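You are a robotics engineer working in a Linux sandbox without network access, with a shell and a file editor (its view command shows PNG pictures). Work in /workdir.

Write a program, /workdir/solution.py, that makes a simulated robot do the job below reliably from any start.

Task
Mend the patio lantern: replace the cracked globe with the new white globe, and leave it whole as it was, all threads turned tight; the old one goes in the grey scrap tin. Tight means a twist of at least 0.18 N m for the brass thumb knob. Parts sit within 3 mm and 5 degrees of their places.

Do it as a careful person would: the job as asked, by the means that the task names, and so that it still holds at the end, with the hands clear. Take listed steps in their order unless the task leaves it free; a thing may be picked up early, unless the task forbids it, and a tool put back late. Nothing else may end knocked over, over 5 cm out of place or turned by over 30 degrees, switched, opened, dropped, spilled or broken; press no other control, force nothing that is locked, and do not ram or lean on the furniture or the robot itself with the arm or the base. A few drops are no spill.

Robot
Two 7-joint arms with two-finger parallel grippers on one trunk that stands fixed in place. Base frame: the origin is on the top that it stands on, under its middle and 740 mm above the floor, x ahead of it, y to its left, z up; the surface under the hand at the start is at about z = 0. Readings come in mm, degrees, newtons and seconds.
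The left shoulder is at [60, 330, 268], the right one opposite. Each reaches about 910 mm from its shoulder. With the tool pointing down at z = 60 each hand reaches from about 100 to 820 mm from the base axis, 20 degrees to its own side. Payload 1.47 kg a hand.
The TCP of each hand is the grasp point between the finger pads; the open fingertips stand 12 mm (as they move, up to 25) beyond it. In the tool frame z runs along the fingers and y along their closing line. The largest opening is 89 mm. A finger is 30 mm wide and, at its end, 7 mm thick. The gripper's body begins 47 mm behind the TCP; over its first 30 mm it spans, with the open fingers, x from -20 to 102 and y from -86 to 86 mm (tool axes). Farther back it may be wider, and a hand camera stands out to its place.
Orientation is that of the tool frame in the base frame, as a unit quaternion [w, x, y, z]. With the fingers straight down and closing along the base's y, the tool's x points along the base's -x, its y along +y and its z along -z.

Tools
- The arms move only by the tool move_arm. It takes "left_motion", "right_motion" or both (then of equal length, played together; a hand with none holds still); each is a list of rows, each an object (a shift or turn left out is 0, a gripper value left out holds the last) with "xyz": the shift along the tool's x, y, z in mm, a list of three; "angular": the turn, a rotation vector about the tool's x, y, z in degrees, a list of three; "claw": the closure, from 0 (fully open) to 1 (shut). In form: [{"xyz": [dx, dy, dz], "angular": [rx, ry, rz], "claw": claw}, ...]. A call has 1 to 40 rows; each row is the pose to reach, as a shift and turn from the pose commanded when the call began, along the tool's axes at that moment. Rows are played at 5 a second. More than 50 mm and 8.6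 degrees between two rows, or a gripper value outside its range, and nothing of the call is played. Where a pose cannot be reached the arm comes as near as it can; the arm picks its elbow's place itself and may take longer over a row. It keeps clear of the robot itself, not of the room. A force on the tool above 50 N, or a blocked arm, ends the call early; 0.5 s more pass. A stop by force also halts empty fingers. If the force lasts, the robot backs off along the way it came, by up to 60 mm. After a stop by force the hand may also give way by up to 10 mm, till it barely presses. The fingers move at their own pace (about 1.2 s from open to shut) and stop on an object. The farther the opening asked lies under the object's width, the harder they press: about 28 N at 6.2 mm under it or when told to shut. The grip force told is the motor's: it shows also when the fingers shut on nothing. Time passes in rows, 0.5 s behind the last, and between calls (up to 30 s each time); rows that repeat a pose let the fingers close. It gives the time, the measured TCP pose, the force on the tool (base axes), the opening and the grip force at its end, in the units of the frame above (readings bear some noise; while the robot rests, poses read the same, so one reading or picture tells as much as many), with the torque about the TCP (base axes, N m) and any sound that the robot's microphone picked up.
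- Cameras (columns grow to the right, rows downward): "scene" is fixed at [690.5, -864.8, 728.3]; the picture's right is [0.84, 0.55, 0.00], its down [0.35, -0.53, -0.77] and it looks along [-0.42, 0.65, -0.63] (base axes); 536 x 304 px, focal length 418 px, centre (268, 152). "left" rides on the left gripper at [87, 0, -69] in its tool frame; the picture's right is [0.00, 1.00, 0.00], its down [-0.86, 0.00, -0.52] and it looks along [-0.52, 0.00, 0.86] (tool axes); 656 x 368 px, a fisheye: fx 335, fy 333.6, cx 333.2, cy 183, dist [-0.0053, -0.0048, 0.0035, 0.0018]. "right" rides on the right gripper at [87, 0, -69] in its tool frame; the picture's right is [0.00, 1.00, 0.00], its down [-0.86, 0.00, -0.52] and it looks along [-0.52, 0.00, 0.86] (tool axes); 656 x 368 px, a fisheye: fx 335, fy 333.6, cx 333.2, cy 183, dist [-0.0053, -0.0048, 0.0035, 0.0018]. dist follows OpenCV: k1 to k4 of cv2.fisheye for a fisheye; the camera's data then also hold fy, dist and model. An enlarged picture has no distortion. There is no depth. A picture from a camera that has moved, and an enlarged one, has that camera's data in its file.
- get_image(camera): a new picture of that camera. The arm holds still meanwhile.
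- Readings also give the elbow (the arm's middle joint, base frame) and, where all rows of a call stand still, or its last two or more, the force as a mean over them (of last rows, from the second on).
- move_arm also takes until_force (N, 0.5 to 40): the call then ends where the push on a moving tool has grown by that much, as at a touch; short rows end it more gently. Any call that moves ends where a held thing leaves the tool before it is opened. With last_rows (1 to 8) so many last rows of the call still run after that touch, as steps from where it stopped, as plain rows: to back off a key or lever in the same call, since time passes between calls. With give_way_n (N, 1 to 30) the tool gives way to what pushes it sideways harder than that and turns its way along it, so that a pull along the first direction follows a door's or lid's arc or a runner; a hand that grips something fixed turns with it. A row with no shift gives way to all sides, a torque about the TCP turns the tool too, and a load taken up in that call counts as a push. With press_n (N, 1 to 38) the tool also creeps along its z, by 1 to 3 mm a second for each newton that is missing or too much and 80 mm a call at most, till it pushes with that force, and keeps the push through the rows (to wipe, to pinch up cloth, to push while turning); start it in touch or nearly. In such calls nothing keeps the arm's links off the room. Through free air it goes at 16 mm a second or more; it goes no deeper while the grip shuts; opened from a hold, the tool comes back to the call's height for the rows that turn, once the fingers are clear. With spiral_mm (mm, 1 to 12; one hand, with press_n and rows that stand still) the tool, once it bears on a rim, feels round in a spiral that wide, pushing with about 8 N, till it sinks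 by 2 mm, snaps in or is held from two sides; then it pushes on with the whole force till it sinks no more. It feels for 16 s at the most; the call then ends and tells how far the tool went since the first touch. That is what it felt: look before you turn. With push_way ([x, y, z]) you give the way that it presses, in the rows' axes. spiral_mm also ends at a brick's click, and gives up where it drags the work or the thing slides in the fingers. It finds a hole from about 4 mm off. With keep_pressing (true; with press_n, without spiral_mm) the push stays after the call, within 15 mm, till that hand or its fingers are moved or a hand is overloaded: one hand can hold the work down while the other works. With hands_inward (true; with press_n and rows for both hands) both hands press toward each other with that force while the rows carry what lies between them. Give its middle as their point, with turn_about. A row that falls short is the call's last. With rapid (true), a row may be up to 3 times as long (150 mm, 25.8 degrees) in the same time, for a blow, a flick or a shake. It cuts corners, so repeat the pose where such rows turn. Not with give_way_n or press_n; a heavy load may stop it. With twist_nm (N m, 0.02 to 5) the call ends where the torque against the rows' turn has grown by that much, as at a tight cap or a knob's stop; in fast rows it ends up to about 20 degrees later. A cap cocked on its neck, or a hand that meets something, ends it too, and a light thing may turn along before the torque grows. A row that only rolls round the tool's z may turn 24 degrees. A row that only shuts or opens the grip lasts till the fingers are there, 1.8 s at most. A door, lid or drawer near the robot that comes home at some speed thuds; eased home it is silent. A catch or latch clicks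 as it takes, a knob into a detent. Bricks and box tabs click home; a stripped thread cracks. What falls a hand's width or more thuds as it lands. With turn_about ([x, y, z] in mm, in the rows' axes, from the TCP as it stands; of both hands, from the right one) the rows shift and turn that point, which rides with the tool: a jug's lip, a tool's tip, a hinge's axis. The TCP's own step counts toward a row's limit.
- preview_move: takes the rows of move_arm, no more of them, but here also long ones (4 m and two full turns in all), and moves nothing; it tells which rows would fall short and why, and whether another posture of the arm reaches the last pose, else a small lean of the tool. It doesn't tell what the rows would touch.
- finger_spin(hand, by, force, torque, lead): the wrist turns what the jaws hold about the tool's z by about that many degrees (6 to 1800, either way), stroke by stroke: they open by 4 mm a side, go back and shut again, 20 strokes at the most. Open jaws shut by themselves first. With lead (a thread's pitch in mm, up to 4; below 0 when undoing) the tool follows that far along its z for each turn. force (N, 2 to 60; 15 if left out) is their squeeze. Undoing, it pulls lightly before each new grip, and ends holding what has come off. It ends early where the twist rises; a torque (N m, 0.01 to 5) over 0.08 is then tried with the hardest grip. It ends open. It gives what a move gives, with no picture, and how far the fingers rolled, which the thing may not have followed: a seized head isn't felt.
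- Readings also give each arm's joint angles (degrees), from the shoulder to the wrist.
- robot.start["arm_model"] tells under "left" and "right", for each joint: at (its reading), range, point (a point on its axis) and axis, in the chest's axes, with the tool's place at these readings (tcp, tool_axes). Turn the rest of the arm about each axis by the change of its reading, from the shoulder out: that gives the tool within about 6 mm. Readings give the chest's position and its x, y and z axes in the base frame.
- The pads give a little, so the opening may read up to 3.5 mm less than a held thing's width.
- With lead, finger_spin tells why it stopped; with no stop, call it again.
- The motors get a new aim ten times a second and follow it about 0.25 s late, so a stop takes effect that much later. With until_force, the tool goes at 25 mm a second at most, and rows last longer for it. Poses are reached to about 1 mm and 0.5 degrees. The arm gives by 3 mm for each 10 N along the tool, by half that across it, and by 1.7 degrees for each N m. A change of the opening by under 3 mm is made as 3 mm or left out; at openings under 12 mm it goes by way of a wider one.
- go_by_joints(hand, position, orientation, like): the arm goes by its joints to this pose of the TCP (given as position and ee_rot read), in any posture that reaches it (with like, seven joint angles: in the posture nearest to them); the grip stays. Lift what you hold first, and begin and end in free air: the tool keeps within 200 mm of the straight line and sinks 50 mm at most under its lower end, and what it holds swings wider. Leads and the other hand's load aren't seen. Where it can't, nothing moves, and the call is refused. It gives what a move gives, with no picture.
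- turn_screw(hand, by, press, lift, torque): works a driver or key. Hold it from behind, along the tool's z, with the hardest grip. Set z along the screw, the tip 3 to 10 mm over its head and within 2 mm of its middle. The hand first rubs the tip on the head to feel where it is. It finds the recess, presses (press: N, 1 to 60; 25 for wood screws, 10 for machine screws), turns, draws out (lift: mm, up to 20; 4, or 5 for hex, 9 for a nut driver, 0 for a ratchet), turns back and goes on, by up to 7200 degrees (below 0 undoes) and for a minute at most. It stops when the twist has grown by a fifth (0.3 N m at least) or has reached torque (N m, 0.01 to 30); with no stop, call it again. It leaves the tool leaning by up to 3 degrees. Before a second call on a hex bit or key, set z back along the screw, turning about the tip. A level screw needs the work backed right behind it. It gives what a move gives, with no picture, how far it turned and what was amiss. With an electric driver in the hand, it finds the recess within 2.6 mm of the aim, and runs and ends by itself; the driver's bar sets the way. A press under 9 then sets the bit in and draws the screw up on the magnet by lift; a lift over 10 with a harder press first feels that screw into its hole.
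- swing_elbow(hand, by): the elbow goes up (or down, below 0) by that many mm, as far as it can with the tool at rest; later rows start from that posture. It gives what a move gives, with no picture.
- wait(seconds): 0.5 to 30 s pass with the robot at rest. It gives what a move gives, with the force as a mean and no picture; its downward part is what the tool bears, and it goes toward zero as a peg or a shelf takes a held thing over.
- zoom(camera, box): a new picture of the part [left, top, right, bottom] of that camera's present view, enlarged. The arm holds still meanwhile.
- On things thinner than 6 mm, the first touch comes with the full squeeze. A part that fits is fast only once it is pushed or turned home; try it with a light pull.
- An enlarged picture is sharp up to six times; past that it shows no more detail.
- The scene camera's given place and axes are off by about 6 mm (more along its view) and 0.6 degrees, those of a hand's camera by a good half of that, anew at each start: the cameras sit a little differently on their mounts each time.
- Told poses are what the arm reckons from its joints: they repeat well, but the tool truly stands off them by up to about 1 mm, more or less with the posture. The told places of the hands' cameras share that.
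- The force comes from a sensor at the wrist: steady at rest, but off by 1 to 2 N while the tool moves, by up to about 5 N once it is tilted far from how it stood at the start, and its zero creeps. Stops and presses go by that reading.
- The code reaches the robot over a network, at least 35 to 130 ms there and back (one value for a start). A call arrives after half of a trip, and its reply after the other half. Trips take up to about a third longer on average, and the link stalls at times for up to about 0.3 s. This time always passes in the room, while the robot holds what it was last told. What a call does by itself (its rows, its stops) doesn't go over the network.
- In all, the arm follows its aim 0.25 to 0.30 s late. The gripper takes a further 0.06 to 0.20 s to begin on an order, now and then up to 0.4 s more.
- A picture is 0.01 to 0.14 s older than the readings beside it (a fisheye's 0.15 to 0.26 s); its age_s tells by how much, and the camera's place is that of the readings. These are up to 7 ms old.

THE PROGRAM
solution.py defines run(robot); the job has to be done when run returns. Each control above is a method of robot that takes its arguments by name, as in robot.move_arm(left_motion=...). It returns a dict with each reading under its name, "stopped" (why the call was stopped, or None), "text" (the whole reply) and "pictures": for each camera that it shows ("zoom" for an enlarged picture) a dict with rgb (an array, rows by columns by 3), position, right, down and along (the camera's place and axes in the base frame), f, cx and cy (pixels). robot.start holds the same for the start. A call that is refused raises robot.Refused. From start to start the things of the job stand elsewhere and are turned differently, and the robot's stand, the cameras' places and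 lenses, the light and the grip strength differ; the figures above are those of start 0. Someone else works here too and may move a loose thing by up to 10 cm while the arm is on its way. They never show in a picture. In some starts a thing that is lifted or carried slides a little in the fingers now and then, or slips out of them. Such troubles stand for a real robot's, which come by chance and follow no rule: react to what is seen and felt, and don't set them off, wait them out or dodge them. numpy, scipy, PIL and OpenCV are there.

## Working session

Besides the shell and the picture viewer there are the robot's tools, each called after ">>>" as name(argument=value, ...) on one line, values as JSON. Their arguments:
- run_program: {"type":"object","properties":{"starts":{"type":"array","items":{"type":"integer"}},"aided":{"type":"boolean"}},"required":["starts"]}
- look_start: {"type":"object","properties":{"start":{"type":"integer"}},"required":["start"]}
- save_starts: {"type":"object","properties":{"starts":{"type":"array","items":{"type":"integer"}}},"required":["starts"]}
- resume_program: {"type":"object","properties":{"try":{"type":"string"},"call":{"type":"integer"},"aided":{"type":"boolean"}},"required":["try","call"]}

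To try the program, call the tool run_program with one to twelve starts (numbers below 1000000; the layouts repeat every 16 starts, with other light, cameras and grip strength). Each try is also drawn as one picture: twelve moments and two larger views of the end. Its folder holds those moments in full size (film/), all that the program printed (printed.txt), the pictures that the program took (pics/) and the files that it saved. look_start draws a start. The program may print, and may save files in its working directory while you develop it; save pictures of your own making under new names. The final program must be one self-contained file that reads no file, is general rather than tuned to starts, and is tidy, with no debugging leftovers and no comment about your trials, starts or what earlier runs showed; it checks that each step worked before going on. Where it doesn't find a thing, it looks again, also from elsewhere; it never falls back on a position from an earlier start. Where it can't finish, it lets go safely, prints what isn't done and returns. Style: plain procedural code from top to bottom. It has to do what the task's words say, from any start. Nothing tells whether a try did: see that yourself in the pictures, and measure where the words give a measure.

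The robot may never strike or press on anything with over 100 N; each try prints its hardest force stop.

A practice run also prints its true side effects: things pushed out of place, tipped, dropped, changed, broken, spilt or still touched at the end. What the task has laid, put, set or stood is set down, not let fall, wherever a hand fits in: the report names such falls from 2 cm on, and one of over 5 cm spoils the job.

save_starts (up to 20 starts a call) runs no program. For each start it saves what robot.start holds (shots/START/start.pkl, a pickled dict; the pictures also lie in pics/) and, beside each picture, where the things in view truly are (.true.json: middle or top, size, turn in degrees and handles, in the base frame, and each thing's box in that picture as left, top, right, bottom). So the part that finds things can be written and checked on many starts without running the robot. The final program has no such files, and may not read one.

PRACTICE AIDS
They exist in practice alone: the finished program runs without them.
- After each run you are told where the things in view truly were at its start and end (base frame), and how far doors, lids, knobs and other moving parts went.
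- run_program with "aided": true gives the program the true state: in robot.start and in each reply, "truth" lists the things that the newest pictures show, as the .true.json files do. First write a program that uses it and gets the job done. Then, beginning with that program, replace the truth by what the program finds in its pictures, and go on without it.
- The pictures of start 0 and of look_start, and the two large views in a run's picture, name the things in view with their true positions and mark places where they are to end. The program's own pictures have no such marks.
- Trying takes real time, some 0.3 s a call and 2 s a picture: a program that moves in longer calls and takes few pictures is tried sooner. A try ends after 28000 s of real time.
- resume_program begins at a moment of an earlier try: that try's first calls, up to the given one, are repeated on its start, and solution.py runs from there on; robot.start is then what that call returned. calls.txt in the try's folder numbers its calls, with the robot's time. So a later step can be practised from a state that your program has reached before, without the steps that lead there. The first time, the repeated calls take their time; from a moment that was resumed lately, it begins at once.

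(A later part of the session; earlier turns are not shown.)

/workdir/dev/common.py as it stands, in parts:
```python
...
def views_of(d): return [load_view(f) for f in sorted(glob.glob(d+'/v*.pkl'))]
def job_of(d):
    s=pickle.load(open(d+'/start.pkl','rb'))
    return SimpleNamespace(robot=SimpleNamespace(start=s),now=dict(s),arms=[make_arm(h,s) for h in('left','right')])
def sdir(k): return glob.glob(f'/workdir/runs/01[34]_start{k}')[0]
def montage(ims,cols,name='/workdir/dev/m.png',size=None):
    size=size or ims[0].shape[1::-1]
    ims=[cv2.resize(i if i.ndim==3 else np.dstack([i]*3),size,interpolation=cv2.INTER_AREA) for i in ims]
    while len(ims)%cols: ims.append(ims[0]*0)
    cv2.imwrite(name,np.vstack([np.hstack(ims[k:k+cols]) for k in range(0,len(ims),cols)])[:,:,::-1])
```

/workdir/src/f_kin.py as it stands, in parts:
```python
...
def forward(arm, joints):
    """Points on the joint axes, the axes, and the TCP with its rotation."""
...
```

```bash
cd /workdir; cat src/d_fit.py src/e_survey.py
```

```text
# ---------------------------------------------------------------- fitting outlines to pictures
# A body is (shape, foot, axis): the name of its section, the middle of its foot and its axis.


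def project(view, points):
    """Pixels of points; those behind the camera get a place outside the picture."""
    v = (points - view.at) @ view.axes
    if view.dist is None:
        scale = 1.0 / np.maximum(v[..., 2], 1e-3)
    else:
        r = np.hypot(v[..., 0], v[..., 1]) + 1e-9
        t = np.arctan2(r, v[..., 2])
        scale = t * np.polyval([*view.dist[::-1], 1.0], t * t) / r
    pixels = v[..., :2] * scale[..., None] * view.focal + view.centre
    return np.where(v[..., 2:] > 1.0, pixels, -1e4)


def in_picture(view, pixels, margin=2):
    rows, cols = view.tone.shape[:2]
    return ((pixels >= margin) & (pixels < [cols - margin, rows - margin])).all(-1)


def sample(image, pixels):
    """Image values at an array of pixels of any shape."""
    flat = pixels.reshape(-1, 2).astype(np.float32)
    padded = np.resize(flat, (len(flat) // 1024 + 1, 1024, 2))
    values = cv2.remap(image, padded, None, cv2.INTER_LINEAR, borderMode=cv2.BORDER_REPLICATE)
    return values.reshape(-1, *image.shape[2:])[:len(flat)].reshape(pixels.shape[:-1] + image.shape[2:])


def solid_of(shape, cache={}):
    """The section as a raster with cells of a quarter millimetre."""
    if shape not in cache:
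        raster = np.zeros((620, 210), np.uint8)
        for loop in SECTIONS[shape]:
            cv2.fillPoly(raster, [np.round(np.array(loop) * 4 + [0, 4]).astype(np.int32)], 1)
        cache[shape] = raster.astype(bool)
    return cache[shape]


def hidden(view, points, bodies):
    """Which points are covered by one of the bodies or by the fingers of the camera's hand."""
    way = view.at - points
    rays = points[:, None] + unit(way)[:, None] * np.arange(1.0, 150.0, 1.0)[:, None]
    covered = np.zeros(len(points), bool)
    for shape, foot, axis in bodies:
        z = (rays - foot) @ axis
        r = np.sqrt(np.maximum(((rays - foot) ** 2).sum(-1) - z * z, 0.0))
        cells = np.clip(np.round(z * 4 + 4).astype(int), 0, 619), np.minimum(np.round(r * 4).astype(int), 209)
        covered |= solid_of(shape)[cells].any(1)
    if view.hand:
        rays = (view.at - unit(way)[:, None] * np.arange(40.0, 145.0, 2.0)[:, None] - view.tcp) @ view.rot
        back, out = tip_reach(view.opening) + 2 - rays[..., 2], abs(rays[..., 1]) - view.opening / 2
        inside = (back > 0) & (abs(rays[..., 0]) < 18) & (out > -1.5) & (out < 10 + 0.6 * back)
        covered |= (inside & (np.arange(40.0, 145.0, 2.0) < np.linalg.norm(way, axis=1)[:, None])).any(1)
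    return covered


def outline(view, body, others=(), spacing=2.5):
    """Points and tangents, in the body's own frame, of the edges that the view should show."""
    shape, foot, axis = body
    frame = frame_of(axis)
    eye = (view.at - foot) @ frame
    points, tangents, normals = [], [], []
    for loop in map(np.array, SECTIONS[shape]):
        sides = np.roll(loop, -1, 0) - loop
        outward = unit(sides[:, ::-1] * [1.0, -1.0])
        for k, (r, z) in enumerate(loop):
            nr, nz = unit(outward[k] + outward[k - 1])
            if r > 0 and (r, z) not in SMOOTH.get(shape, ()):
                out = level(np.linspace(0, 360, int(2 * np.pi * r / spacing) + 12, endpoint=False))
                points.append(out * r + [0, 0, z])
                tangents.append(np.cross([0, 0, 1.0], out))
                normals.append(out * nr + [0, 0, nz])
            nr, nz = outward[k]
            count = int(np.hypot(*sides[k]) / spacing)
            cosine = (nr * r + nz * z - nz * eye[2]) / (nr * np.hypot(*eye[:2]) + 1e-9)
            if nr > 0.5 and count and abs(cosine) < 1:
                rz = loop[k] + np.outer((np.arange(count) + 0.5) / count, sides[k])
                for sign in (-1, 1):
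                    out = level(heading(eye) + sign * np.degrees(np.arccos(cosine)))
                    points.append(np.outer(rz[:, 0], out) + np.outer(rz[:, 1], [0, 0, 1]))
                    tangents.append(np.tile(unit(out * sides[k, 0] + [0, 0, sides[k, 1]]), (count, 1)))
                    normals.append(np.tile(out * nr + [0, 0, nz], (count, 1)))
    points, tangents, normals = map(np.vstack, (points, tangents, normals))
    keep = ~hidden(view, foot + (points + 0.5 * normals) @ frame.T, [body, *others])
    return points[keep], tangents[keep]


def edge_normals(view, points, tangents):
    """Pixels of edge points and the edges' normals in the picture."""
    pixels = project(view, points)
    along = unit(project(view, points + 0.2 * tangents) - pixels)
    return pixels, along[..., ::-1] * [1.0, -1.0]


def nearest_edges(view, pixels, normals, reach):
    """Offset along each normal to the clearest edge within reach pixels, and its contrast."""
    steps = np.arange(-np.ceil(reach) - 1, np.ceil(reach) + 1.1, 0.5)
    line = pixels[:, None] + normals[:, None] * steps[:, None]
    along = normals[:, None, ::-1] * [1.5, -1.5]
    tones = sum(sample(view.tone, line + k * along) for k in (-1, 0, 1)) / 3
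    contrast = np.linalg.norm(tones[:, 2:] - tones[:, :-2], axis=-1)
    before, peak, after = contrast[:, :-2], contrast[:, 1:-1], contrast[:, 2:]
    steps = steps[2:-2]
    merit = np.where((peak >= before) & (peak >= after), np.sqrt(peak) * np.exp(-(steps / reach) ** 2), 0.0)
    pick = np.arange(len(pixels)), merit.argmax(1)
    shift = 0.25 * (after[pick] - before[pick]) / (2 * peak[pick] - before[pick] - after[pick] + 1e-9)
    found = (merit[pick] > 0) & in_picture(view, pixels, 4)
    return steps[pick[1]] + np.clip(shift, -0.25, 0.25), np.where(found, peak[pick], 0.0)


def pixel_scale(view, point):
    """Pixels per millimetre at a point."""
    return view.focal[0] / np.linalg.norm(point - view.at)


def remount(view, change):
    """Shift (first three) and turn (last three, radians) a hand camera in its tool frame."""
    view.at = view.at + view.rot @ change[:3]
    view.axes = Rotation.from_rotvec(view.rot @ change[3:]).as_matrix() @ view.axes


def fit_bodies(views, bodies, slack, others=(), mount_slack=None, reaches=(2.5, 1.6, 1.0, 0.6, 0.45, 0.45)):
    """Move the bodies till their outlines lie on the pictures' edges.

    slack is how far each may plausibly be off: (sideways mm, upward mm, lean degrees).
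    With mount_slack (mm, degrees) the camera's place on the hand is fitted too.
    Returns the bodies, the share of each outline that has an edge, and the camera's change.
    """
    bodies = list(bodies)
    spread = [[s[0], s[0], s[1], np.radians(s[2]), np.radians(s[2])] for s in slack]
    mm, degrees = mount_slack or (1e-6, 1e-6)
    prior = 1.0 / np.concatenate([*spread, [mm] * 3, [np.radians(degrees)] * 3]) ** 2
    total = np.zeros(len(prior))
    for round_, reach in enumerate(reaches):
        if round_ in (0, 2):
            edges = [[outline(v, b, [*others, *(o for o in bodies if o is not b)], 1.5) for b in bodies] for v in views]
        normal, pull = np.diag(prior), -prior * total
        hits, seen = np.zeros(len(bodies)), np.zeros(len(bodies))
        for view, view_edges in zip(views, edges):
            for k, ((_, foot, axis), (local, tangents)) in enumerate(zip(bodies, view_edges)):
                frame = frame_of(axis)
                points = foot + local @ frame.T
                pixels, normals = edge_normals(view, points, tangents @ frame.T)
                inside = in_picture(view, pixels, 4)
                if inside.sum() < 5:
                    continue
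                points, pixels, normals = points[inside], pixels[inside], normals[inside]
                scale = pixel_scale(view, points.mean(0))
                window = max(reach * scale, 1.5)
                offset, contrast = nearest_edges(view, pixels, normals, window)
                slope = np.stack([((project(view, points + 0.1 * e) - pixels) * normals).sum(1) * 10 for e in np.eye(3)], 1)
                jacobian = np.zeros((len(points), len(prior)))
                jacobian[:, 5 * k:5 * k + 3] = slope
                jacobian[:, 5 * k + 3:5 * k + 5] = np.cross(points - foot, slope) @ frame[:, :2]
                if mount_slack:
                    jacobian[:, -6:] = -np.hstack([slope @ view.rot, np.cross(points - view.at, slope) @ view.rot])
                weight = np.minimum(contrast / CLEAR_EDGE, 1.0) ** 2 / (1 + (2 * offset / window) ** 2) ** 2
                weight = weight / (0.5 * window) ** 2
                normal += jacobian.T @ (jacobian * weight[:, None])
                pull += jacobian.T @ (offset * weight)
                hits[k] += ((contrast > 0.4 * CLEAR_EDGE) & (abs(offset) < max(0.4 * scale, 1.0))).sum()
                seen[k] += len(points)
        step = np.linalg.solve(normal, pull)
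        total += step
        for k, (shape, foot, axis) in enumerate(bodies):
            lean = frame_of(axis)[:, :2] @ step[5 * k + 3:5 * k + 5]
            bodies[k] = shape, foot + step[5 * k:5 * k + 3], unit(axis + np.cross(lean, axis))
        if mount_slack:
            for view in views:
                remount(view, step[-6:])
    return bodies, hits / np.maximum(seen, 30), total[-6:]


def world_edges(view, body, others):
    """Points and tangents of a body's edges in the base frame. The tin's axis is its long way."""
    shape, foot, axis = body
    if shape != "tin":
        points, tangents = outline(view, body, others, 4.0)
        return foot + points @ frame_of(axis).T, tangents @ frame_of(axis).T
    ways = [(axis * TIN[0], np.cross(UP, axis) * TIN[1]), (np.cross(UP, axis) * TIN[1], axis * TIN[0])]
    edges = [(foot + UP * TIN[2] + s * out + f * along, unit(along))
             for along, out in ways for s in (-1, 1) for f in np.linspace(-0.8, 0.8, 25)]
    return map(np.array, zip(*edges))


def edge_map(view, blur):
    """Strength and direction of the picture's edges, spread over blur pixels."""
    gx, gy = (cv2.Sobel(view.tone, -1, *order, scale=0.125) for order in ((1, 0), (0, 1)))
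    spread = cv2.GaussianBlur(np.dstack([(gx * gx - gy * gy).sum(-1), (2 * gx * gy).sum(-1)]), (0, 0), blur)
    return spread * np.float32(np.sqrt(1 + 2 * blur ** 2))


def search(views, bodies, radius, step, others=()):
    """The level shift that lays the bodies' outlines best on edges, and its score from 0 to 1."""
    span = np.arange(-radius, radius + 0.1, step)
    shifts = np.stack(np.meshgrid(span, span, [0.0]), -1).reshape(-1, 3)
    shifts = shifts[np.linalg.norm(shifts, axis=1) <= radius]
    total, seen, whole = np.zeros(len(shifts)), np.zeros(len(shifts)), 0
    for view in views:
        edges = [world_edges(view, body, [*others, *(o for o in bodies if o is not body)]) for body in bodies]
        points, tangents = map(np.vstack, zip(*edges))
        if len(points) == 0:
            continue
        nx, ny = edge_normals(view, points, tangents)[1].T
        pixels = project(view, points + shifts[:, None])
        found = sample(edge_map(view, max(0.4 * step * pixel_scale(view, points.mean(0)), 0.6)), pixels)
        across = np.sqrt(np.maximum(found[..., 0] * (nx * nx - ny * ny) + found[..., 1] * 2 * nx * ny, 0.0))
        inside = in_picture(view, pixels, 6)
        total += (np.tanh(across / CLEAR_EDGE) * inside).sum(1)
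        seen += inside.sum(1)
        whole += len(points)
    score = total / np.maximum(seen, 0.6 * whole + 1)
    return shifts[score.argmax()], float(score.max())


def shifted(bodies, shift):
    return [(shape, foot + shift, axis) for shape, foot, axis in bodies]

# ---------------------------------------------------------------- finding things in wide views
# Space is free wherever any view sees wood through it; a thing is a known shape that fills the rest.

CELL = 6.0
GRID = np.stack(np.meshgrid(np.arange(-400, 1200, CELL), np.arange(-900, 900, CELL), indexing="ij"), -1)
HEIGHTS = (0, 20, 45, 65, 125, 180, 240)


def colour_layers(view):
    """Pictures, from 0 to 1, of what is wood, green, brighter than wood, and not black."""
    light = view.tone.mean(-1)
    warmth = (view.tone[..., 0] - view.tone[..., 1]) / np.interp(light, [4.5, 5.25], [0.36, 0.2])
    _, patches, facts, _ = cv2.connectedComponentsWithStats((warmth > 0.55).astype(np.uint8))
    wood = (patches > 0) & (facts[patches, cv2.CC_STAT_AREA] > 800)
    bright = (light - np.median(light[wood] if wood.any() else light)) / 0.4
    layers = [cv2.blur(cv2.erode(wood.astype(np.float32), np.ones((3, 3))), (3, 3)), -warmth / 0.4, bright, (light - 3.2) / 0.3]
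    layers = np.clip(np.dstack(layers), 0.0, 1.0).astype(np.float32)
    return layers * layers[..., 3:]


def carve(views):
    """For each height, maps of what is free, solid, green and bright."""
    layers = [colour_layers(view) for view in views]
    maps = {name: {} for name in ("free", "solid", "green", "bright")}
    for z in HEIGHTS:
        points = np.dstack([GRID, np.full(GRID.shape[:2], z)])
        pixels = [project(view, points) for view in views]
        seen = np.array([sample(layer, p) * in_picture(view, p, 6)[..., None] for view, layer, p in zip(views, layers, pixels)])
        count = seen[..., 3].sum(0)
        maps["free"][z] = seen[..., 0].max(0)
        maps["solid"][z] = (1.0 - maps["free"][z]) * np.minimum(count / 2, 1.0)
        maps["green"][z], maps["bright"][z] = (seen[..., k].sum(0) / np.maximum(count, 2.0) for k in (1, 2))
    return maps


def ring(radius, *heights):
    return [(*(radius * level(angle)[:2]), z) for z in heights for angle in np.arange(0.0, 360.0, 30.0)]


def frame(x, y, *heights):
    """Points along the sides of a rectangle."""
    along = np.linspace(-1, 1, 7)
    sides = [(f * x, s * y) for f in along for s in (-1, 1)] + [(s * x, f * y) for f in along[1:-1] for s in (-1, 1)]
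    return [(*point, z) for z in heights for point in sides]


def on_board(xs, ahead, *heights):
    """Points on the leaflet's leaning board, or that far in front of it."""
    return [(x, -96 + z * 0.577 - ahead, z) for z in heights for x in xs]


# For each thing: the turns to try, the least score, and cues (map, points, power).
TEMPLATES = {
    "lantern": ([0], 0.2, [("green", ring(30, 125) + ring(32, 20), 1), ("solid", ring(32, 20, 125), 2), ("free", ring(64, 20, 125), 2)]),
    "new globe": ([0], 0.1, [("solid", ring(12, 20, 45, 65), 2), ("free", ring(40, 20, 45, 65) + ring(52, 0) + ring(8, 125), 5), ("bright", ring(18, 65), 0.5)]),
    "tin": (range(0, 180, 5), 0.4, [("solid", frame(62, 47, 20) + frame(30, 20, 0), 4), ("free", frame(82, 67, 20) + frame(30, 20, 125), 2)]),
    "leaflet": (range(0, 360, 3), 0.15, [
        ("solid", on_board(range(-200, 201, 50), -6, 0, 65, 125, 180, 240) + frame(195, 80, 0), 4),
        ("free", frame(224, 110, 0) + on_board((-226, 226), 0, 20, 65, 125, 180, 240) + on_board(range(-200, 201, 50), 16, 0, 20, 240) + on_board((-226, 226), -120, 0), 2),
        ("green", on_board((105, 165), 0, 45, 65), 0.3)]),
}


def match(maps, name, allowed):
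    """The best place and turn of a thing among the allowed cells, or None."""
    yaws, least, cues = TEMPLATES[name]
    pad = 48
    padded = {kind: {z: np.pad(layer, pad) for z, layer in maps[kind].items()} for kind, _, _ in cues}
    rows, cols = allowed.shape
    best, found = least, None
    for yaw in yaws:
        score = allowed.astype(np.float32)
        for kind, points, power in cues:
            cells = np.round((np.array(points) @ turn([0, 0, yaw]).T)[:, :2] / CELL).astype(int) + pad
            total = sum(padded[kind][point[2]][i:i + rows, j:j + cols] for point, (i, j) in zip(points, cells))
            score *= (total / len(points)) ** power
        if score.max() > best:
            best = score.max()
            peak = GRID[np.unravel_index(score.argmax(), score.shape)]
            weight = np.maximum(score - 0.8 * best, 0) * (np.linalg.norm(GRID - peak, axis=-1) < 20)
            found = np.append((GRID * weight[..., None]).sum((0, 1)) / weight.sum(), 0.0), float(yaw), float(best)
    return found


def cells_within(point, radius):
    return np.linalg.norm(GRID - point[:2], axis=-1) < radius
```

```bash
cd /workdir; cat src/f_kin.py src/g_motion.py; cat dev/wrap.py dev/common.py dev/build.sh dev/sq.sh
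```

```text
# ---------------------------------------------------------------- the arms' kinematics
# All of these take many postures at once: joints has the shape (n, 7).


def forward(arm, joints):
    """Points on the joint axes, the axes, and the TCP with its rotation."""
    rot, shift = np.tile(np.eye(3), (len(joints), 1, 1)), np.zeros((len(joints), 3))
    points, axes = [], []
    for point, axis, angle in zip(arm.points, arm.axes, np.radians(joints - arm.at).T):
        points.append(rot @ point + shift)
        axes.append(rot @ axis)
        cross = np.cross(np.eye(3), axis)
        rot = rot @ (np.eye(3) + np.sin(angle)[:, None, None] * cross + (1 - np.cos(angle))[:, None, None] * (cross @ cross))
        shift = points[-1] - rot @ point
    return np.stack(points, 1), np.stack(axes, 1), rot @ arm.model_tcp + shift, rot @ arm.model_rot


def follow(arm, joints, tcp, rot, rounds=3):
    """Joints that reach the poses with the least motion, as the arm moves them, and the miss in mm."""
    lever = 250.0
    for k in range(rounds + 1):
        points, axes, now, now_rot = forward(arm, joints)
        miss = np.hstack([tcp - now, lever * Rotation.from_matrix(rot @ now_rot.transpose(0, 2, 1)).as_rotvec()])
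        if k == rounds:
            return joints, np.linalg.norm(miss, axis=1)
        columns = np.concatenate([np.cross(axes, now[:, None] - points), lever * axes], 2)
        damped = columns.transpose(0, 2, 1) @ columns + 100.0 * np.eye(6)
        step = np.degrees(columns @ np.linalg.solve(damped, miss[..., None]))[..., 0]
        step /= np.maximum(abs(step).max(1, keepdims=True) / 25.0, 1.0)
        joints = np.clip(joints + step, *arm.limits.T)


def make_arm(hand, start):
    model = start["arm_model"][hand]
    chest, tilt = np.array(start["chest position"]), np.array(start["chest axes"])
    return SimpleNamespace(
        hand=hand, side=1.0 if hand == "left" else -1.0, at=np.array(model["at"]), limits=np.array(model["range"]),
        points=np.array(model["point"]) @ tilt + chest, axes=unit(np.array(model["axis"]) @ tilt),
        model_tcp=np.array(model["tcp"]) @ tilt + chest,
        model_rot=Rotation.from_matrix((np.array(model["tool_axes"]) @ tilt).T).as_matrix(),
        aim=np.array(start[hand + "_position"], float), aim_rot=from_quat(start[hand + "_ee_rot"]),
        mount=np.zeros(6), calibrated=False, holds=None)


def link_balls(arm, joints):
    """Centres (n, m, 3) and radii (m) of balls that cover upper arm, forearm and wrist."""
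    points, axes, _, _ = forward(arm, joints)
    shoulder, upper, elbow, wrist, flange = (points[:, k] for k in (1, 2, 3, 5, 6))
    knee = wrist - unit(axes[:, 4]) * ((wrist - elbow) * axes[:, 4]).sum(1, keepdims=True)
    centres = [shoulder + f * (upper - shoulder) for f in (0.25, 0.5, 0.75, 1.0)] + [elbow]
    centres += [knee + f * (wrist - knee) for f in (0.2, 0.4, 0.6, 0.8, 1.0)] + [(wrist + flange) / 2, flange]
    return np.stack(centres, 1), np.array([85, 65, 65, 75, 90, 75, 55, 60, 70, 70, 65, 55.0])


def hand_balls(opening):
    """Balls (x, y, z, radius in the tool frame) that cover gripper and camera; fingers first."""
    y, tip = opening / 2, tip_reach(opening)
    balls = [(x, s * (y + 4), tip - 8, 8) for x in (-8, 8) for s in (-1, 1)]
    balls += [(0, s * (y + 6), tip - 32, 16) for s in (-1, 1)] + [(0, s * (y + 20), tip - 62, 22) for s in (-1, 1)]
    balls += [(0, s * 28, -95, 42) for s in (-1, 1)] + [(0, 0, -135, 50), (87, 0, -72, 24), (68, 0, -105, 30)]
    return np.array(balls, float)

# ---------------------------------------------------------------- moving and looking
# A pose is (tcp, rot). arm.aim and arm.aim_rot follow the pose that the arm was last told.

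GIVE = 0.3    # mm that the arm yields along the tool for each newton


def call(job, name, **arguments):
    reply = getattr(job.robot, name)(**arguments)
    job.now.update(reply)
    return reply


def reading(job, arm, name):
    return np.array(job.now[arm.hand + "_" + name], float)


def pose_of(job, arm):
    return reading(job, arm, "position"), from_quat(job.now[arm.hand + "_ee_rot"])


def push(job, arm):
    """The force with which the tool presses along its fingers."""
    return float(-reading(job, arm, "wrist_force") @ arm.aim_rot[:, 2])


def claw_for(opening):
    return float(np.interp(opening, [0, 12.9, 26.9, 44.6, 58, 70.8, 88.8], [1, 0.85, 0.7, 0.5, 0.35, 0.2, 0]))


def line(start, end, mm, degrees=8.0):
    """Poses on the straight way from start (left out) to end."""
    swing = Rotation.from_matrix(start[1].T @ end[1]).as_rotvec(degrees=True)
    count = int(np.ceil(max(np.linalg.norm(end[0] - start[0]) / mm, np.linalg.norm(swing) / degrees, 1)))
    return [(start[0] + (end[0] - start[0]) * f, start[1] @ turn(swing * f)) for f in np.arange(1, count + 1) / count]


def rows_for(arm, poses, opening=None):
    claw = {} if opening is None else {"claw": claw_for(opening)}
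    return [{"xyz": ((tcp - arm.aim) @ arm.aim_rot).tolist(), **claw,
             "angular": Rotation.from_matrix(arm.aim_rot.T @ rot).as_rotvec(degrees=True).tolist()} for tcp, rot in poses]


def play(job, arm, poses, opening=None, **options):
    """Move through the poses. Tells whether the last one was reached without a stop."""
    for first in range(0, len(poses), 40):
        chunk = poses[first:first + 40]
        reply = call(job, "move_arm", **{arm.hand + "_motion": rows_for(arm, chunk, opening)}, **options)
        arm.aim, arm.aim_rot = chunk[-1]
        if reply["stopped"] or "out of reach" in reply["text"]:
            arm.aim, arm.aim_rot = pose_of(job, arm)
            return False
        if "press_n" in options:
            along = arm.aim_rot[:, 2]
            arm.aim = arm.aim + along * ((pose_of(job, arm)[0] - arm.aim) @ along + GIVE * push(job, arm))
    return True


def move(job, arm, tcp, rot=None, mm=35.0, rest=0, opening=None, **options):
    """Move straight to a pose and stay there for rest rows."""
    end = np.array(tcp, float), arm.aim_rot if rot is None else rot
    return play(job, arm, line((arm.aim, arm.aim_rot), end, mm) + [end] * rest, opening, **options)


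def set_fingers(job, arm, opening):
    call(job, "move_arm", **{arm.hand + "_motion": [{"claw": claw_for(opening)}]})


def natural_joints(arm, tcp, rot):
    """The elbow-up posture for a pose."""
    azimuth = heading(tcp - arm.points[1])
    wrist = wrap(heading(np.cross(rot[:, 1], rot[:, 2] - UP)) - azimuth)
    seed = np.array([[-arm.side * azimuth, 0, 0, 90, 0, 90, arm.side * wrist]])
    return follow(arm, seed, tcp[None], rot[None], 20)[0][0]


def go_by_joints(job, arm, tcp, rot):
    call(job, "go_by_joints", hand=arm.hand, position=tcp.tolist(), orientation=to_quat(rot),
         like=natural_joints(arm, tcp, rot).tolist())
    arm.aim, arm.aim_rot = pose_of(job, arm)


def view_from(job, picture, arm=None):
    """A picture with its camera's data, ready for measuring."""
    view = SimpleNamespace(
        at=np.array(picture["position"], float), axes=unit(np.array([picture[k] for k in ("right", "down", "along")])).T,
        dist=picture.get("dist"), focal=np.array([picture["f"], picture.get("fy", picture["f"])]),
        centre=np.array([picture["cx"], picture["cy"]]), rgb=picture["rgb"], hand=arm and arm.hand,
        tone=cv2.GaussianBlur(np.log(picture["rgb"].astype(np.float32) + 20), (0, 0), 1.0))
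    if arm:
        view.tcp, view.rot = pose_of(job, arm)
        view.opening = float(reading(job, arm, "opening"))
        remount(view, arm.mount)
    return view


def look(job, arm=None):
    """A wide view from a hand's camera, or from the scene camera."""
    camera = arm.hand if arm else "scene"
    return view_from(job, call(job, "get_image", camera=camera)["pictures"][camera], arm)


def look_closely(job, arm, point, size):
    """An enlarged view that spans size mm around a point."""
    wide = view_from_mount(job, arm)
    rows, cols = job.robot.start["pictures"][arm.hand]["rgb"].shape[:2]
    half = min(wide.focal[0] * np.arctan(size / 2 / np.linalg.norm(point - wide.at)), rows / 2 - 1)
    middle = np.clip(project(wide, point), half, [cols - half, rows - half])
    box = np.concatenate([middle - half, middle + half]).tolist()
    return view_from(job, call(job, "zoom", camera=arm.hand, box=box)["pictures"]["zoom"], arm)


def view_from_mount(job, arm):
    """Where the hand's camera now is, without a picture."""
    start = job.robot.start
    view = view_from(job, start["pictures"][arm.hand])
    tcp, rot = pose_of(job, arm)
    change = rot @ from_quat(start[arm.hand + "_ee_rot"]).T
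    view.at, view.axes = tcp + change @ (view.at - start[arm.hand + "_position"]), change @ view.axes
    return view


def unfold(job):
    """Raise both hands apart, turning their cameras outward."""
    ways = {}
    for arm in job.arms:
        tcp, rot = arm.aim + [0, 0, max(420 - arm.aim[2], 10)], arm.aim_rot
        end = np.array([400.0, 230.0 * arm.side, 480.0])
        unwind = -wrist_angle(job, arm)
        ways[arm.hand] = [(arm.aim + (tcp - arm.aim) * f, rot) for f in np.linspace(0.2, 1, 5)]
        ways[arm.hand] += [(tcp + (end - tcp) * f, rot @ turn([0, 0, unwind * f])) for f in np.linspace(0.05, 1, 20)]
    call(job, "move_arm", **{arm.hand + "_motion": rows_for(arm, ways[arm.hand]) for arm in job.arms})
    for arm in job.arms:
        arm.aim, arm.aim_rot = pose_of(job, arm)


def roll(job, arm, degrees, step=23.0, **options):
    """Turn the tool about its own axis; positive screws in."""
    count = int(np.ceil(abs(degrees) / step))
    return play(job, arm, [(arm.aim, arm.aim_rot @ turn([0, 0, degrees * (k + 1) / count])) for k in range(count)], **options)


def wrist_angle(job, arm):
    """The last joint's angle, counted the way that screws in."""
    return -arm.side * reading(job, arm, "joint angles")[6]

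# ---- dev harness
import sys, pickle, traceback
np.set_printoptions(precision=1, suppress=True, linewidth=200)
TRUTH = {}
class Wrap:
    def __init__(s, robot):
        s.r = robot; s.start = robot.start; s.n = 0; s.k = 0; s.last = {}; s.log = []; s.see(robot.start)
    def see(s, r):
        t = r.get('truth')
        if t:
            for x in (t['things'] if isinstance(t, dict) else t): TRUTH[x['name']] = x
        s.last.update({a: b for a, b in r.items() if a not in ('pictures', 'truth')})
    def __getattr__(s, n):
        f = getattr(s.r, n)
        def g(**k):
            r = f(**k); s.k += 1
            s.see(r)
            if n != 'preview_move':
                s.log.append(dict(call=n, args=k, r={a: b for a, b in r.items() if a != 'pictures'}))
                ex = [l[:170] for l in r['text'].split('\n') if not l.startswith(('left_', 'right_', 'chest', 't:', 'head', 'stops so far', 'picture')) and 'joints allow' not in l and 'as was asked' not in l]
                if ex and n not in ('zoom', 'get_image'): print('   !!', s.k, r.get('t'), ex)
            for cam, p in (r.get('pictures') or {}).items():
                h = k.get('camera'); z = dict(p); z['truth'] = dict(TRUTH); z['hand'] = h; z['call'] = s.k
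                z['rgb'] = cv2.imencode('.png', p['rgb'])[1]
                z['now'] = {a: b for a, b in s.last.items() if a != 'text'}
                pickle.dump(z, open('v%03d_%s.pkl' % (s.n, cam), 'wb')); s.n += 1
            return r
        return g
_run = run
def run(robot):
    sys.stdout = open('log.txt', 'w', buffering=1)
    w = Wrap(robot)
    pickle.dump({a: b for a, b in robot.start.items()}, open('start.pkl', 'wb'))
    try: _run(w)
    except Exception: traceback.print_exc(file=sys.stdout); raise
    finally: pickle.dump(w.log, open('calls.pkl', 'wb')); sys.stdout.flush()
import sys,pickle,glob,os,time; sys.path.insert(0,'/workdir/dev')
for _p in sorted(glob.glob('/workdir/src/*.py')): exec(compile(open(_p).read(),_p,'exec'))
np.set_printoptions(precision=1,suppress=True,linewidth=200)
NAMES={'lantern base':'base','new white globe':'globe','cracked globe':'globe','wire guard':'guard','lantern hood':'hood','brass thumb knob':'knob'}
def load_view(f,mount=None):
    z=pickle.load(open(f,'rb')); z['rgb']=cv2.imdecode(z['rgb'],-1)
    job=SimpleNamespace(now=z['now']); h=z['hand']
    arm=SimpleNamespace(hand=h,mount=np.zeros(6) if mount is None else mount) if h in('left','right') else None
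    v=view_from(job,z,arm); v.truth=z['truth']; v.now=z['now']; v.call=z['call']; return v
def views_of(d): return [load_view(f) for f in sorted(glob.glob(d+'/v*.pkl'))]
def job_of(d):
    s=pickle.load(open(d+'/start.pkl','rb'))
    return SimpleNamespace(robot=SimpleNamespace(start=s),now=dict(s),arms=[make_arm(h,s) for h in('left','right')])
def sdir(k): return glob.glob(f'/workdir/runs/01[34]_start{k}')[0]
def montage(ims,cols,name='/workdir/dev/m.png',size=None):
    size=size or ims[0].shape[1::-1]
    ims=[cv2.resize(i if i.ndim==3 else np.dstack([i]*3),size,interpolation=cv2.INTER_AREA) for i in ims]
    while len(ims)%cols: ims.append(ims[0]*0)
    cv2.imwrite(name,np.vstack([np.hstack(ims[k:k+cols]) for k in range(0,len(ims),cols)])[:,:,::-1])
#!/bin/sh
# usage: build.sh [extra files appended]
cd /workdir
cat src/*.py "$@" > solution.py
python3 -c "import ast;ast.parse(open('solution.py').read())" && wc -l solution.py
sed -E 's/ aim \[[^]]*\]//; s/  */ /g; s/\.0([], ])/\1/g' "$@" | cut -c1-${W:-190}
```

```bash
cd /workdir; cat dev/x_thread.py; cat dev/x_survey.py; cat dev/s1.py; cat dev/t2.py; ls runs
```

```text
def st(job, arm, tag):
    k, b = TRUTH['brass thumb knob'], TRUTH['lantern base']
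    print('%-8s t%.0f' % (tag, job.now['t']), reading(job, arm, 'position'), 'aim', arm.aim, 'j7 %.0f' % wrist_angle(job, arm), 'F', reading(job, arm, 'wrist_force'), 'Tz %.2f' % reading(job, arm, 'wrist_torque')[2], 'op', reading(job, arm, 'opening'), 'knob', k['centre'], k['yaw'], k['tilt'], 'base', b['centre'][:2], b['yaw'], 'hood', TRUTH['lantern hood']['yaw'])

def run(robot):
    job = SimpleNamespace(robot=robot, now=dict(robot.start), arms=[make_arm(h, robot.start) for h in ("left", "right")])
    unfold(job)
    for arm in job.arms:
        go_by_joints(job, arm, np.array([330., 340 * arm.side, 680]), tool_down(0, 35)); look(job, arm)
    c = np.array(TRUTH['lantern base']['centre']) * [1, 1, 0]
    arm = min(job.arms, key=lambda a: np.linalg.norm(a.points[1] - c))
    rot = tool_down(heading(c - arm.points[1]))
    move(job, arm, c + [0, 0, 230], rot, rest=2, opening=45); look(job, arm)
    for d in () and ([0.5, 0, 0], [0.5, 0, 0], [0, 0.5, 0], [0, -1, 0], [0, 0, .5]):
        p = reading(job, arm, 'position'); move(job, arm, arm.aim + d); print('small', d, reading(job, arm, 'position') - p)
    roll(job, arm, 130 - wrist_angle(job, arm)); rot = tool_down(heading(arm.aim_rot[:, 0]))
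    move(job, arm, c + [0, 0, 170.5], rot, mm=10, rest=1); st(job, arm, 'down')
    set_fingers(job, arm, 0); st(job, arm, 'grip')
    for n in (8, 15, 22):
        play(job, arm, [(arm.aim, arm.aim_rot)] * 3, press_n=n); st(job, arm, 'press')
    call(job, 'wait', seconds=1); st(job, arm, 'wait')
    for k in range(6):
        roll(job, arm, -4, step=2, press_n=22); st(job, arm, 'loosen')
    turned = 24
    for k in range(9):
        a = wrist_angle(job, arm) + 130; roll(job, arm, -a, press_n=8); turned += a; st(job, arm, 'stroke')
        move(job, arm, arm.aim + UP * GIVE * push(job, arm)); st(job, arm, 'ease')
        z = reading(job, arm, 'position')[2]
        if turned > 1400:
            p = arm.aim.copy(); move(job, arm, p + [0, 0, 3], mm=1.5, rest=2); st(job, arm, 'pull %d' % turned)
            if reading(job, arm, 'wrist_force')[2] > -2.5: break
            move(job, arm, p, mm=1.5)
        set_fingers(job, arm, 37); st(job, arm, 'open')
        arm.aim, arm.aim_rot = pose_of(job, arm)
        move(job, arm, c + [0, 0, 170.5 + turned / 360 * 1.25], tool_down(heading(arm.aim_rot[:, 0])))
        roll(job, arm, 130 - wrist_angle(job, arm)); set_fingers(job, arm, 0); st(job, arm, 'regrip')
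    move(job, arm, arm.aim + [0, 0, 15], tool_down(heading(arm.aim_rot[:, 0])), mm=4, rest=2); st(job, arm, 'off')
    print('CALL', robot.k)
    d = np.array(TRUTH['lantern base']['centre']) - TRUTH['brass thumb knob']['centre']
    move(job, arm, arm.aim + [d[0], d[1], 0], rest=1); st(job, arm, 'aligned')
    c = np.array(TRUTH['lantern base']['centre']) * [1, 1, 0]
    move(job, arm, arm.aim - [0, 0, 22], mm=2, until_force=3); st(job, arm, 'touch')
    turned = 0
    for k in range(9):
        a = 130 - wrist_angle(job, arm); j = wrist_angle(job, arm)
        done = not roll(job, arm, a, step=15, press_n=8, twist_nm=0.06); st(job, arm, 'screw'); turned += wrist_angle(job, arm) - j
        if done: break
        move(job, arm, arm.aim + UP * GIVE * push(job, arm)); z = reading(job, arm, 'position')[2]
        set_fingers(job, arm, 37); arm.aim, arm.aim_rot = pose_of(job, arm)
        move(job, arm, c + [0, 0, z], tool_down(heading(arm.aim_rot[:, 0])))
        roll(job, arm, -130 - wrist_angle(job, arm)); set_fingers(job, arm, 0)
    print('turned', turned)
    def regrip(z):
        move(job, arm, arm.aim + UP * GIVE * push(job, arm)); set_fingers(job, arm, 37); arm.aim, arm.aim_rot = pose_of(job, arm)
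        c = np.array(TRUTH['lantern base']['centre']) * [1, 1, 0]
        move(job, arm, c + [0, 0, z], tool_down(heading(arm.aim_rot[:, 0]))); roll(job, arm, -wrist_angle(job, arm) + 1); set_fingers(job, arm, 0); st(job, arm, 'REGRIP')
    print('CALL', robot.k)
    regrip(171)
    play(job, arm, [(arm.aim, arm.aim_rot)] * 4, press_n=11)
    for k in range(10):
        roll(job, arm, 4, step=2, press_n=11); st(job, arm, 'clear')
    regrip(169)
    for n in (15, 25):
        play(job, arm, [(arm.aim, arm.aim_rot)] * 3, press_n=n); st(job, arm, 'press')
    for k in range(8):
        roll(job, arm, 4, step=2, press_n=25); st(job, arm, 'onhood')
    for k in range(12):
        roll(job, arm, -4, step=2, press_n=25); st(job, arm, 'back')
    move(job, arm, arm.aim + UP * GIVE * push(job, arm))
    set_fingers(job, arm, 45); move(job, arm, arm.aim + [0, 0, 60]); st(job, arm, 'end')

def run(robot):
    job = SimpleNamespace(robot=robot, now=dict(robot.start), arms=[make_arm(h, robot.start) for h in ("left", "right")])
    unfold(job)
    print([(job.now[a.hand+'_position'], job.now[a.hand+'_joint angles']) for a in job.arms])
    for arm in job.arms:
        for k, (x, y, z, yaw, tilt) in enumerate([(350, 200, 500, -10, 0), (600, 200, 500, -10, 31), (330, 380, 680, 5, 35)]):
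            tcp, rot = np.array([x, y * arm.side, z], float), tool_down(yaw * arm.side, tilt)
            if k == 0: go_by_joints(job, arm, tcp, rot)
            move(job, arm, tcp, rot, rest=1)
            print(arm.hand, job.now['t'], job.now[arm.hand+'_position'], job.now[arm.hand+'_joint angles'], natural_joints(arm, tcp, rot))
            look(job, arm)
    look(job)
exec(open('/workdir/dev/c1.py').read().split("if __name__")[0])
for n in TEMPLATES: TEMPLATES[n]=(TEMPLATES[n][0],0.001,TEMPLATES[n][2])
ims=[]
for k in map(int,sys.argv[1:] or range(16)):
    V=views_of(sdir(k)); T=V[-1].truth; t0=time.time(); maps=carve(V[:6]); t1=time.time()
    allowed=(cells_within(np.array([60,330]),950)|cells_within(np.array([60,-330]),950))&~cells_within(np.array([60,330]),80)&~cells_within(np.array([60,-330]),80)&~cells_within(np.zeros(2),60)
    out=''
    for n,tr,yaw in (('lantern',T['lantern base']['centre'],0),('new globe',T['new white globe']['centre'],0),('tin',T['lantern scrap']['top'],T['lantern scrap']['yaw']),('leaflet',LEAF.get(k,(0,0,0)),LEAF.get(k,(0,0,0))[2])):
        p,y,s=match(maps,n,allowed); s2=match(maps,n,allowed&~cells_within(p,100 if n!='leaflet' else 200)); w=s2[0][:2].round() if s2 else 0; s2=s2[2] if s2 else 0
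        dy=wrap(y-yaw) if n=='leaflet' else wrap(2*(y-yaw))/2
        out+='%s %4.0f %4.0f %4.0f s%.2f/%.2f %s| '%(n[:5],p[0]-tr[0],p[1]-tr[1],dy,s,s2,w if s2>.2 else '')
    print('%2d'%k,out,'%.1f %.1f'%(t1-t0,time.time()-t1))
    ims.append((np.dstack([maps['solid'][0],maps['solid'][45],maps['solid'][180]])[::-1,::-1]*255).astype(np.uint8))
montage(ims,4,size=(450,400))
exec(open('dev/t1.py').read().split("if __name__")[0])
np.set_printoptions(precision=2,suppress=True,linewidth=200)
LANT=['lantern base','wire guard','lantern hood','brass thumb knob']
def calib(d):
    Z=[pickle.load(open(f,'rb')) for f in sorted(glob.glob(d+'/0[012]_calib.pkl'))]
    V=[mk(z) for z in Z]; B=bodies_of(Z[0])
    b,q,m=fit_bodies(V,[B['lantern hood']],[(5,.1,.05)],[B[n] for n in LANT if 'hood' not in n],(3,.3),reaches=(6,5,3,2))
    b,q,m2=fit_bodies(V,[B[n] for n in LANT],[(5,.1,.05)]*4,[B['cracked globe']],(3,.3),reaches=(2,1.5,1,.6,.5,.5))
    m=m+m2
    print(d,'mount',m[:3],np.degrees(m[3:]),q,[x[1] for x in b])
    return m,V,b
def crop(v,B,c,size,out=640):
    u=project(v,np.array(c,float)); h=size/2*pixel_scale(v,np.array(c,float)); s=out/(2*h)
    w=SimpleNamespace(**vars(v)); M=np.array([[s,0,-(u[0]-h)*s],[0,s,-(u[1]-h)*s]])
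    w.rgb=cv2.warpAffine(v.rgb,M,(out,out),flags=cv2.INTER_CUBIC); w.rgb=(255*(w.rgb/255.)**.65).astype(np.uint8); w.focal=v.focal*s; w.centre=v.centre*s+M[:,2]
    return draw(w,B)
if __name__=='__main__':
    for s in (32,16,0): m,V,b=calib(f'runs/012_start{s}')
    ims=[]
    for f,names,c,size in [('runs/009_start0/h_base.pkl',['lantern base'],80,180),('runs/009_start0/g_base.pkl',['lantern base'],80,120),('runs/009_start0/i_guard.pkl',['wire guard'],50,90),('runs/009_start0/a_hood.pkl',['lantern hood'],10,100),('runs/012_start0/12_hover_knobb.pkl',['brass thumb knob'],10,45),('runs/009_start0/e_globe.pkl',['cracked globe'],55,90)]:
        z=pickle.load(open(f,'rb')); v=mk(z)
        if 'truth' in z: B=[bodies_of(z)[n] for n in names]
        else:
            v.rot=v.axes@np.array([[0,1,0],[-.8555,0,-.5178],[-.5178,0,.8555]])
            B=[(NAMES[n],np.array({'lantern base':[412,-465,0],'wire guard':[382,-218,0],'lantern hood':[412,-465,121],'cracked globe':[412,-464,44]}[n],float),np.array([0,0,1.])) for n in names]
        remount(v,m); b,q,_=fit_bodies([v],B,[(5,.3,.05)]); print(names,b[0][1]-B[0][1],q)
        ims.append(crop(v,b,b[0][1]+[0,0,c],size))
    cv2.imwrite('dev/m.png',np.vstack([np.hstack(ims[:3]),np.hstack(ims[3:])]))
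002_start2
003_start0
004_start0
005_start0
006_start0
007_start0
008_start0
009_start0
011_start8
012_start0
012_start16
012_start32
013_start0
013_start1
013_start2
013_start3
013_start4
013_start5
013_start6
013_start7
014_start10
014_start11
014_start12
014_start13
014_start14
014_start15
014_start8
014_start9
015_start15
015_start2
016_start15
016_start2
017_start15
017_start2
```

View /workdir/start0/pics/000_scene.png

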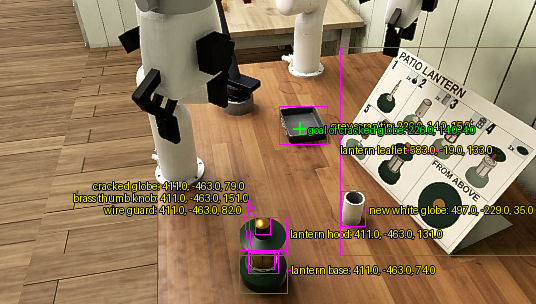

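```bash
cd /workdir; cat dev/room.py; python3 - <<'E'
exec(open('dev/common.py').read())
j=job_of(sdir(8))
for a in j.arms: print(a.hand,a.limits.T,'\n',a.at,'\n',a.points,'\n',a.axes.round(2)); break
a=j.arms[0]; p,ax,t,r=forward(a,np.array([[0,0,0,90,0,90,0.]])); print(p,ax,t,r)
V=views_of(sdir(8)); montage([v.rgb for v in V[:6]],2)
E
```

```text
import json,pickle,numpy as np,cv2
def T_of(i):
    return {t['name']:t for t in json.load(open(f'shots/{i}/pics/000_scene.true.json'))['things']}
for i in [16,17,18,28,29,31,100,1001,500002,999999]:
    a,b=T_of(i),T_of(i%16)
    print(i,[(a[k]['centre'][:2],b[k]['centre'][:2]) for k in ['lantern base','new white globe']],a['lantern scrap']['top'],b['lantern scrap']['top'])
def project(p,X):
    v=(X-p['position'])@np.array([p['right'],p['down'],p['along']]).T
    if 'dist' in p:
        r=np.hypot(v[...,0],v[...,1])+1e-9; t=np.arctan2(r,v[...,2]); k=p['dist']
        d=t*(1+k[0]*t**2+k[1]*t**4+k[2]*t**6+k[3]*t**8)/r
        return np.stack([p['cx']+p['f']*d*v[...,0],p['cy']+p['fy']*d*v[...,1]],-1)
    return np.stack([p['cx']+p['f']*v[...,0]/v[...,2],p['cy']+p['f']*v[...,1]/v[...,2]],-1)
out=[]
for i,c,z in [(12,'scene',0),(0,'right',-740),(1,'right',-740),(3,'right',0)]:
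    s=pickle.load(open(f'shots/{i}/start.pkl','rb')); t=T_of(i)['lantern scrap']; a=np.radians(t['yaw'])
    gx,gy=np.meshgrid(np.arange(-600,1400,4.),np.arange(800,-1200,-4.))
    X=np.stack([t['top'][0]+np.cos(a)*gx-np.sin(a)*gy,t['top'][1]+np.sin(a)*gx+np.cos(a)*gy,gx*0+z],-1)
    u=project(s['pictures'][c],X).astype(np.float32)
    im=cv2.remap(s['pictures'][c]['rgb'][:,:,::-1],u[...,0],u[...,1],1).copy()
    for x in range(-400,1400,200): cv2.line(im,((x+600)//4,0),((x+600)//4,500),(255,255,0),1); cv2.putText(im,str(x),((x+600)//4,10),0,.35,(0,0,255))
    for y in range(-1000,800,200): cv2.line(im,(0,(800-y)//4),(500,(800-y)//4),(255,255,0),1); cv2.putText(im,str(y),(0,(800-y)//4),0,.35,(0,0,255))
    out.append(im)
cv2.imwrite('dev/m.png',np.hstack(out[:3]))
left [[-175. -116. -175.   -3. -175.  -95. -175.]
 [ 175.  118.  175.  181.  175.  178.  175.]] 
 [  46.3    5.9    3.9   99.4   -0.4   74.7 -129.7] 
 [[ 60.1 330.1 268.2]
 [ 60.1 330.1 268.2]
 [ 80.7 308.5 559.7]
 [114.1 268.3 554.4]
 [338.5  -1.4 538.8]
 [338.5  -1.4 538.8]
 [387.  -60.  441.9]] 
 [[ 0.   0.  -1. ]
 [ 0.7  0.7  0. ]
 [-0.1  0.1 -1. ]
 [ 0.8  0.6 -0. ]
 [-0.6  0.7  0.3]
 [ 0.8  0.6 -0. ]
 [ 0.   0.   1. ]]
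[[[ 60.1 330.1 268.2]
  [ 60.1 330.1 268.2]
  [ 60.  330.1 561.2]
  [112.6 330.1 561.3]
  [455.1 330.1 638.7]
  [455.1 330.1 638.7]
  [531.1 330.1 541.8]]] [[[ 0.  0. -1.]
  [-0.  1.  0.]
  [ 0. -0. -1.]
  [ 0.  1. -0.]
  [-1. -0.  0.]
  [-0.  1.  0.]
  [ 0. -0.  1.]]] [[531.1 330.1 392. ]] [[[ 1. -0. -0.]
  [-0. -1.  0.]
  [-0. -0. -1.]]]
```

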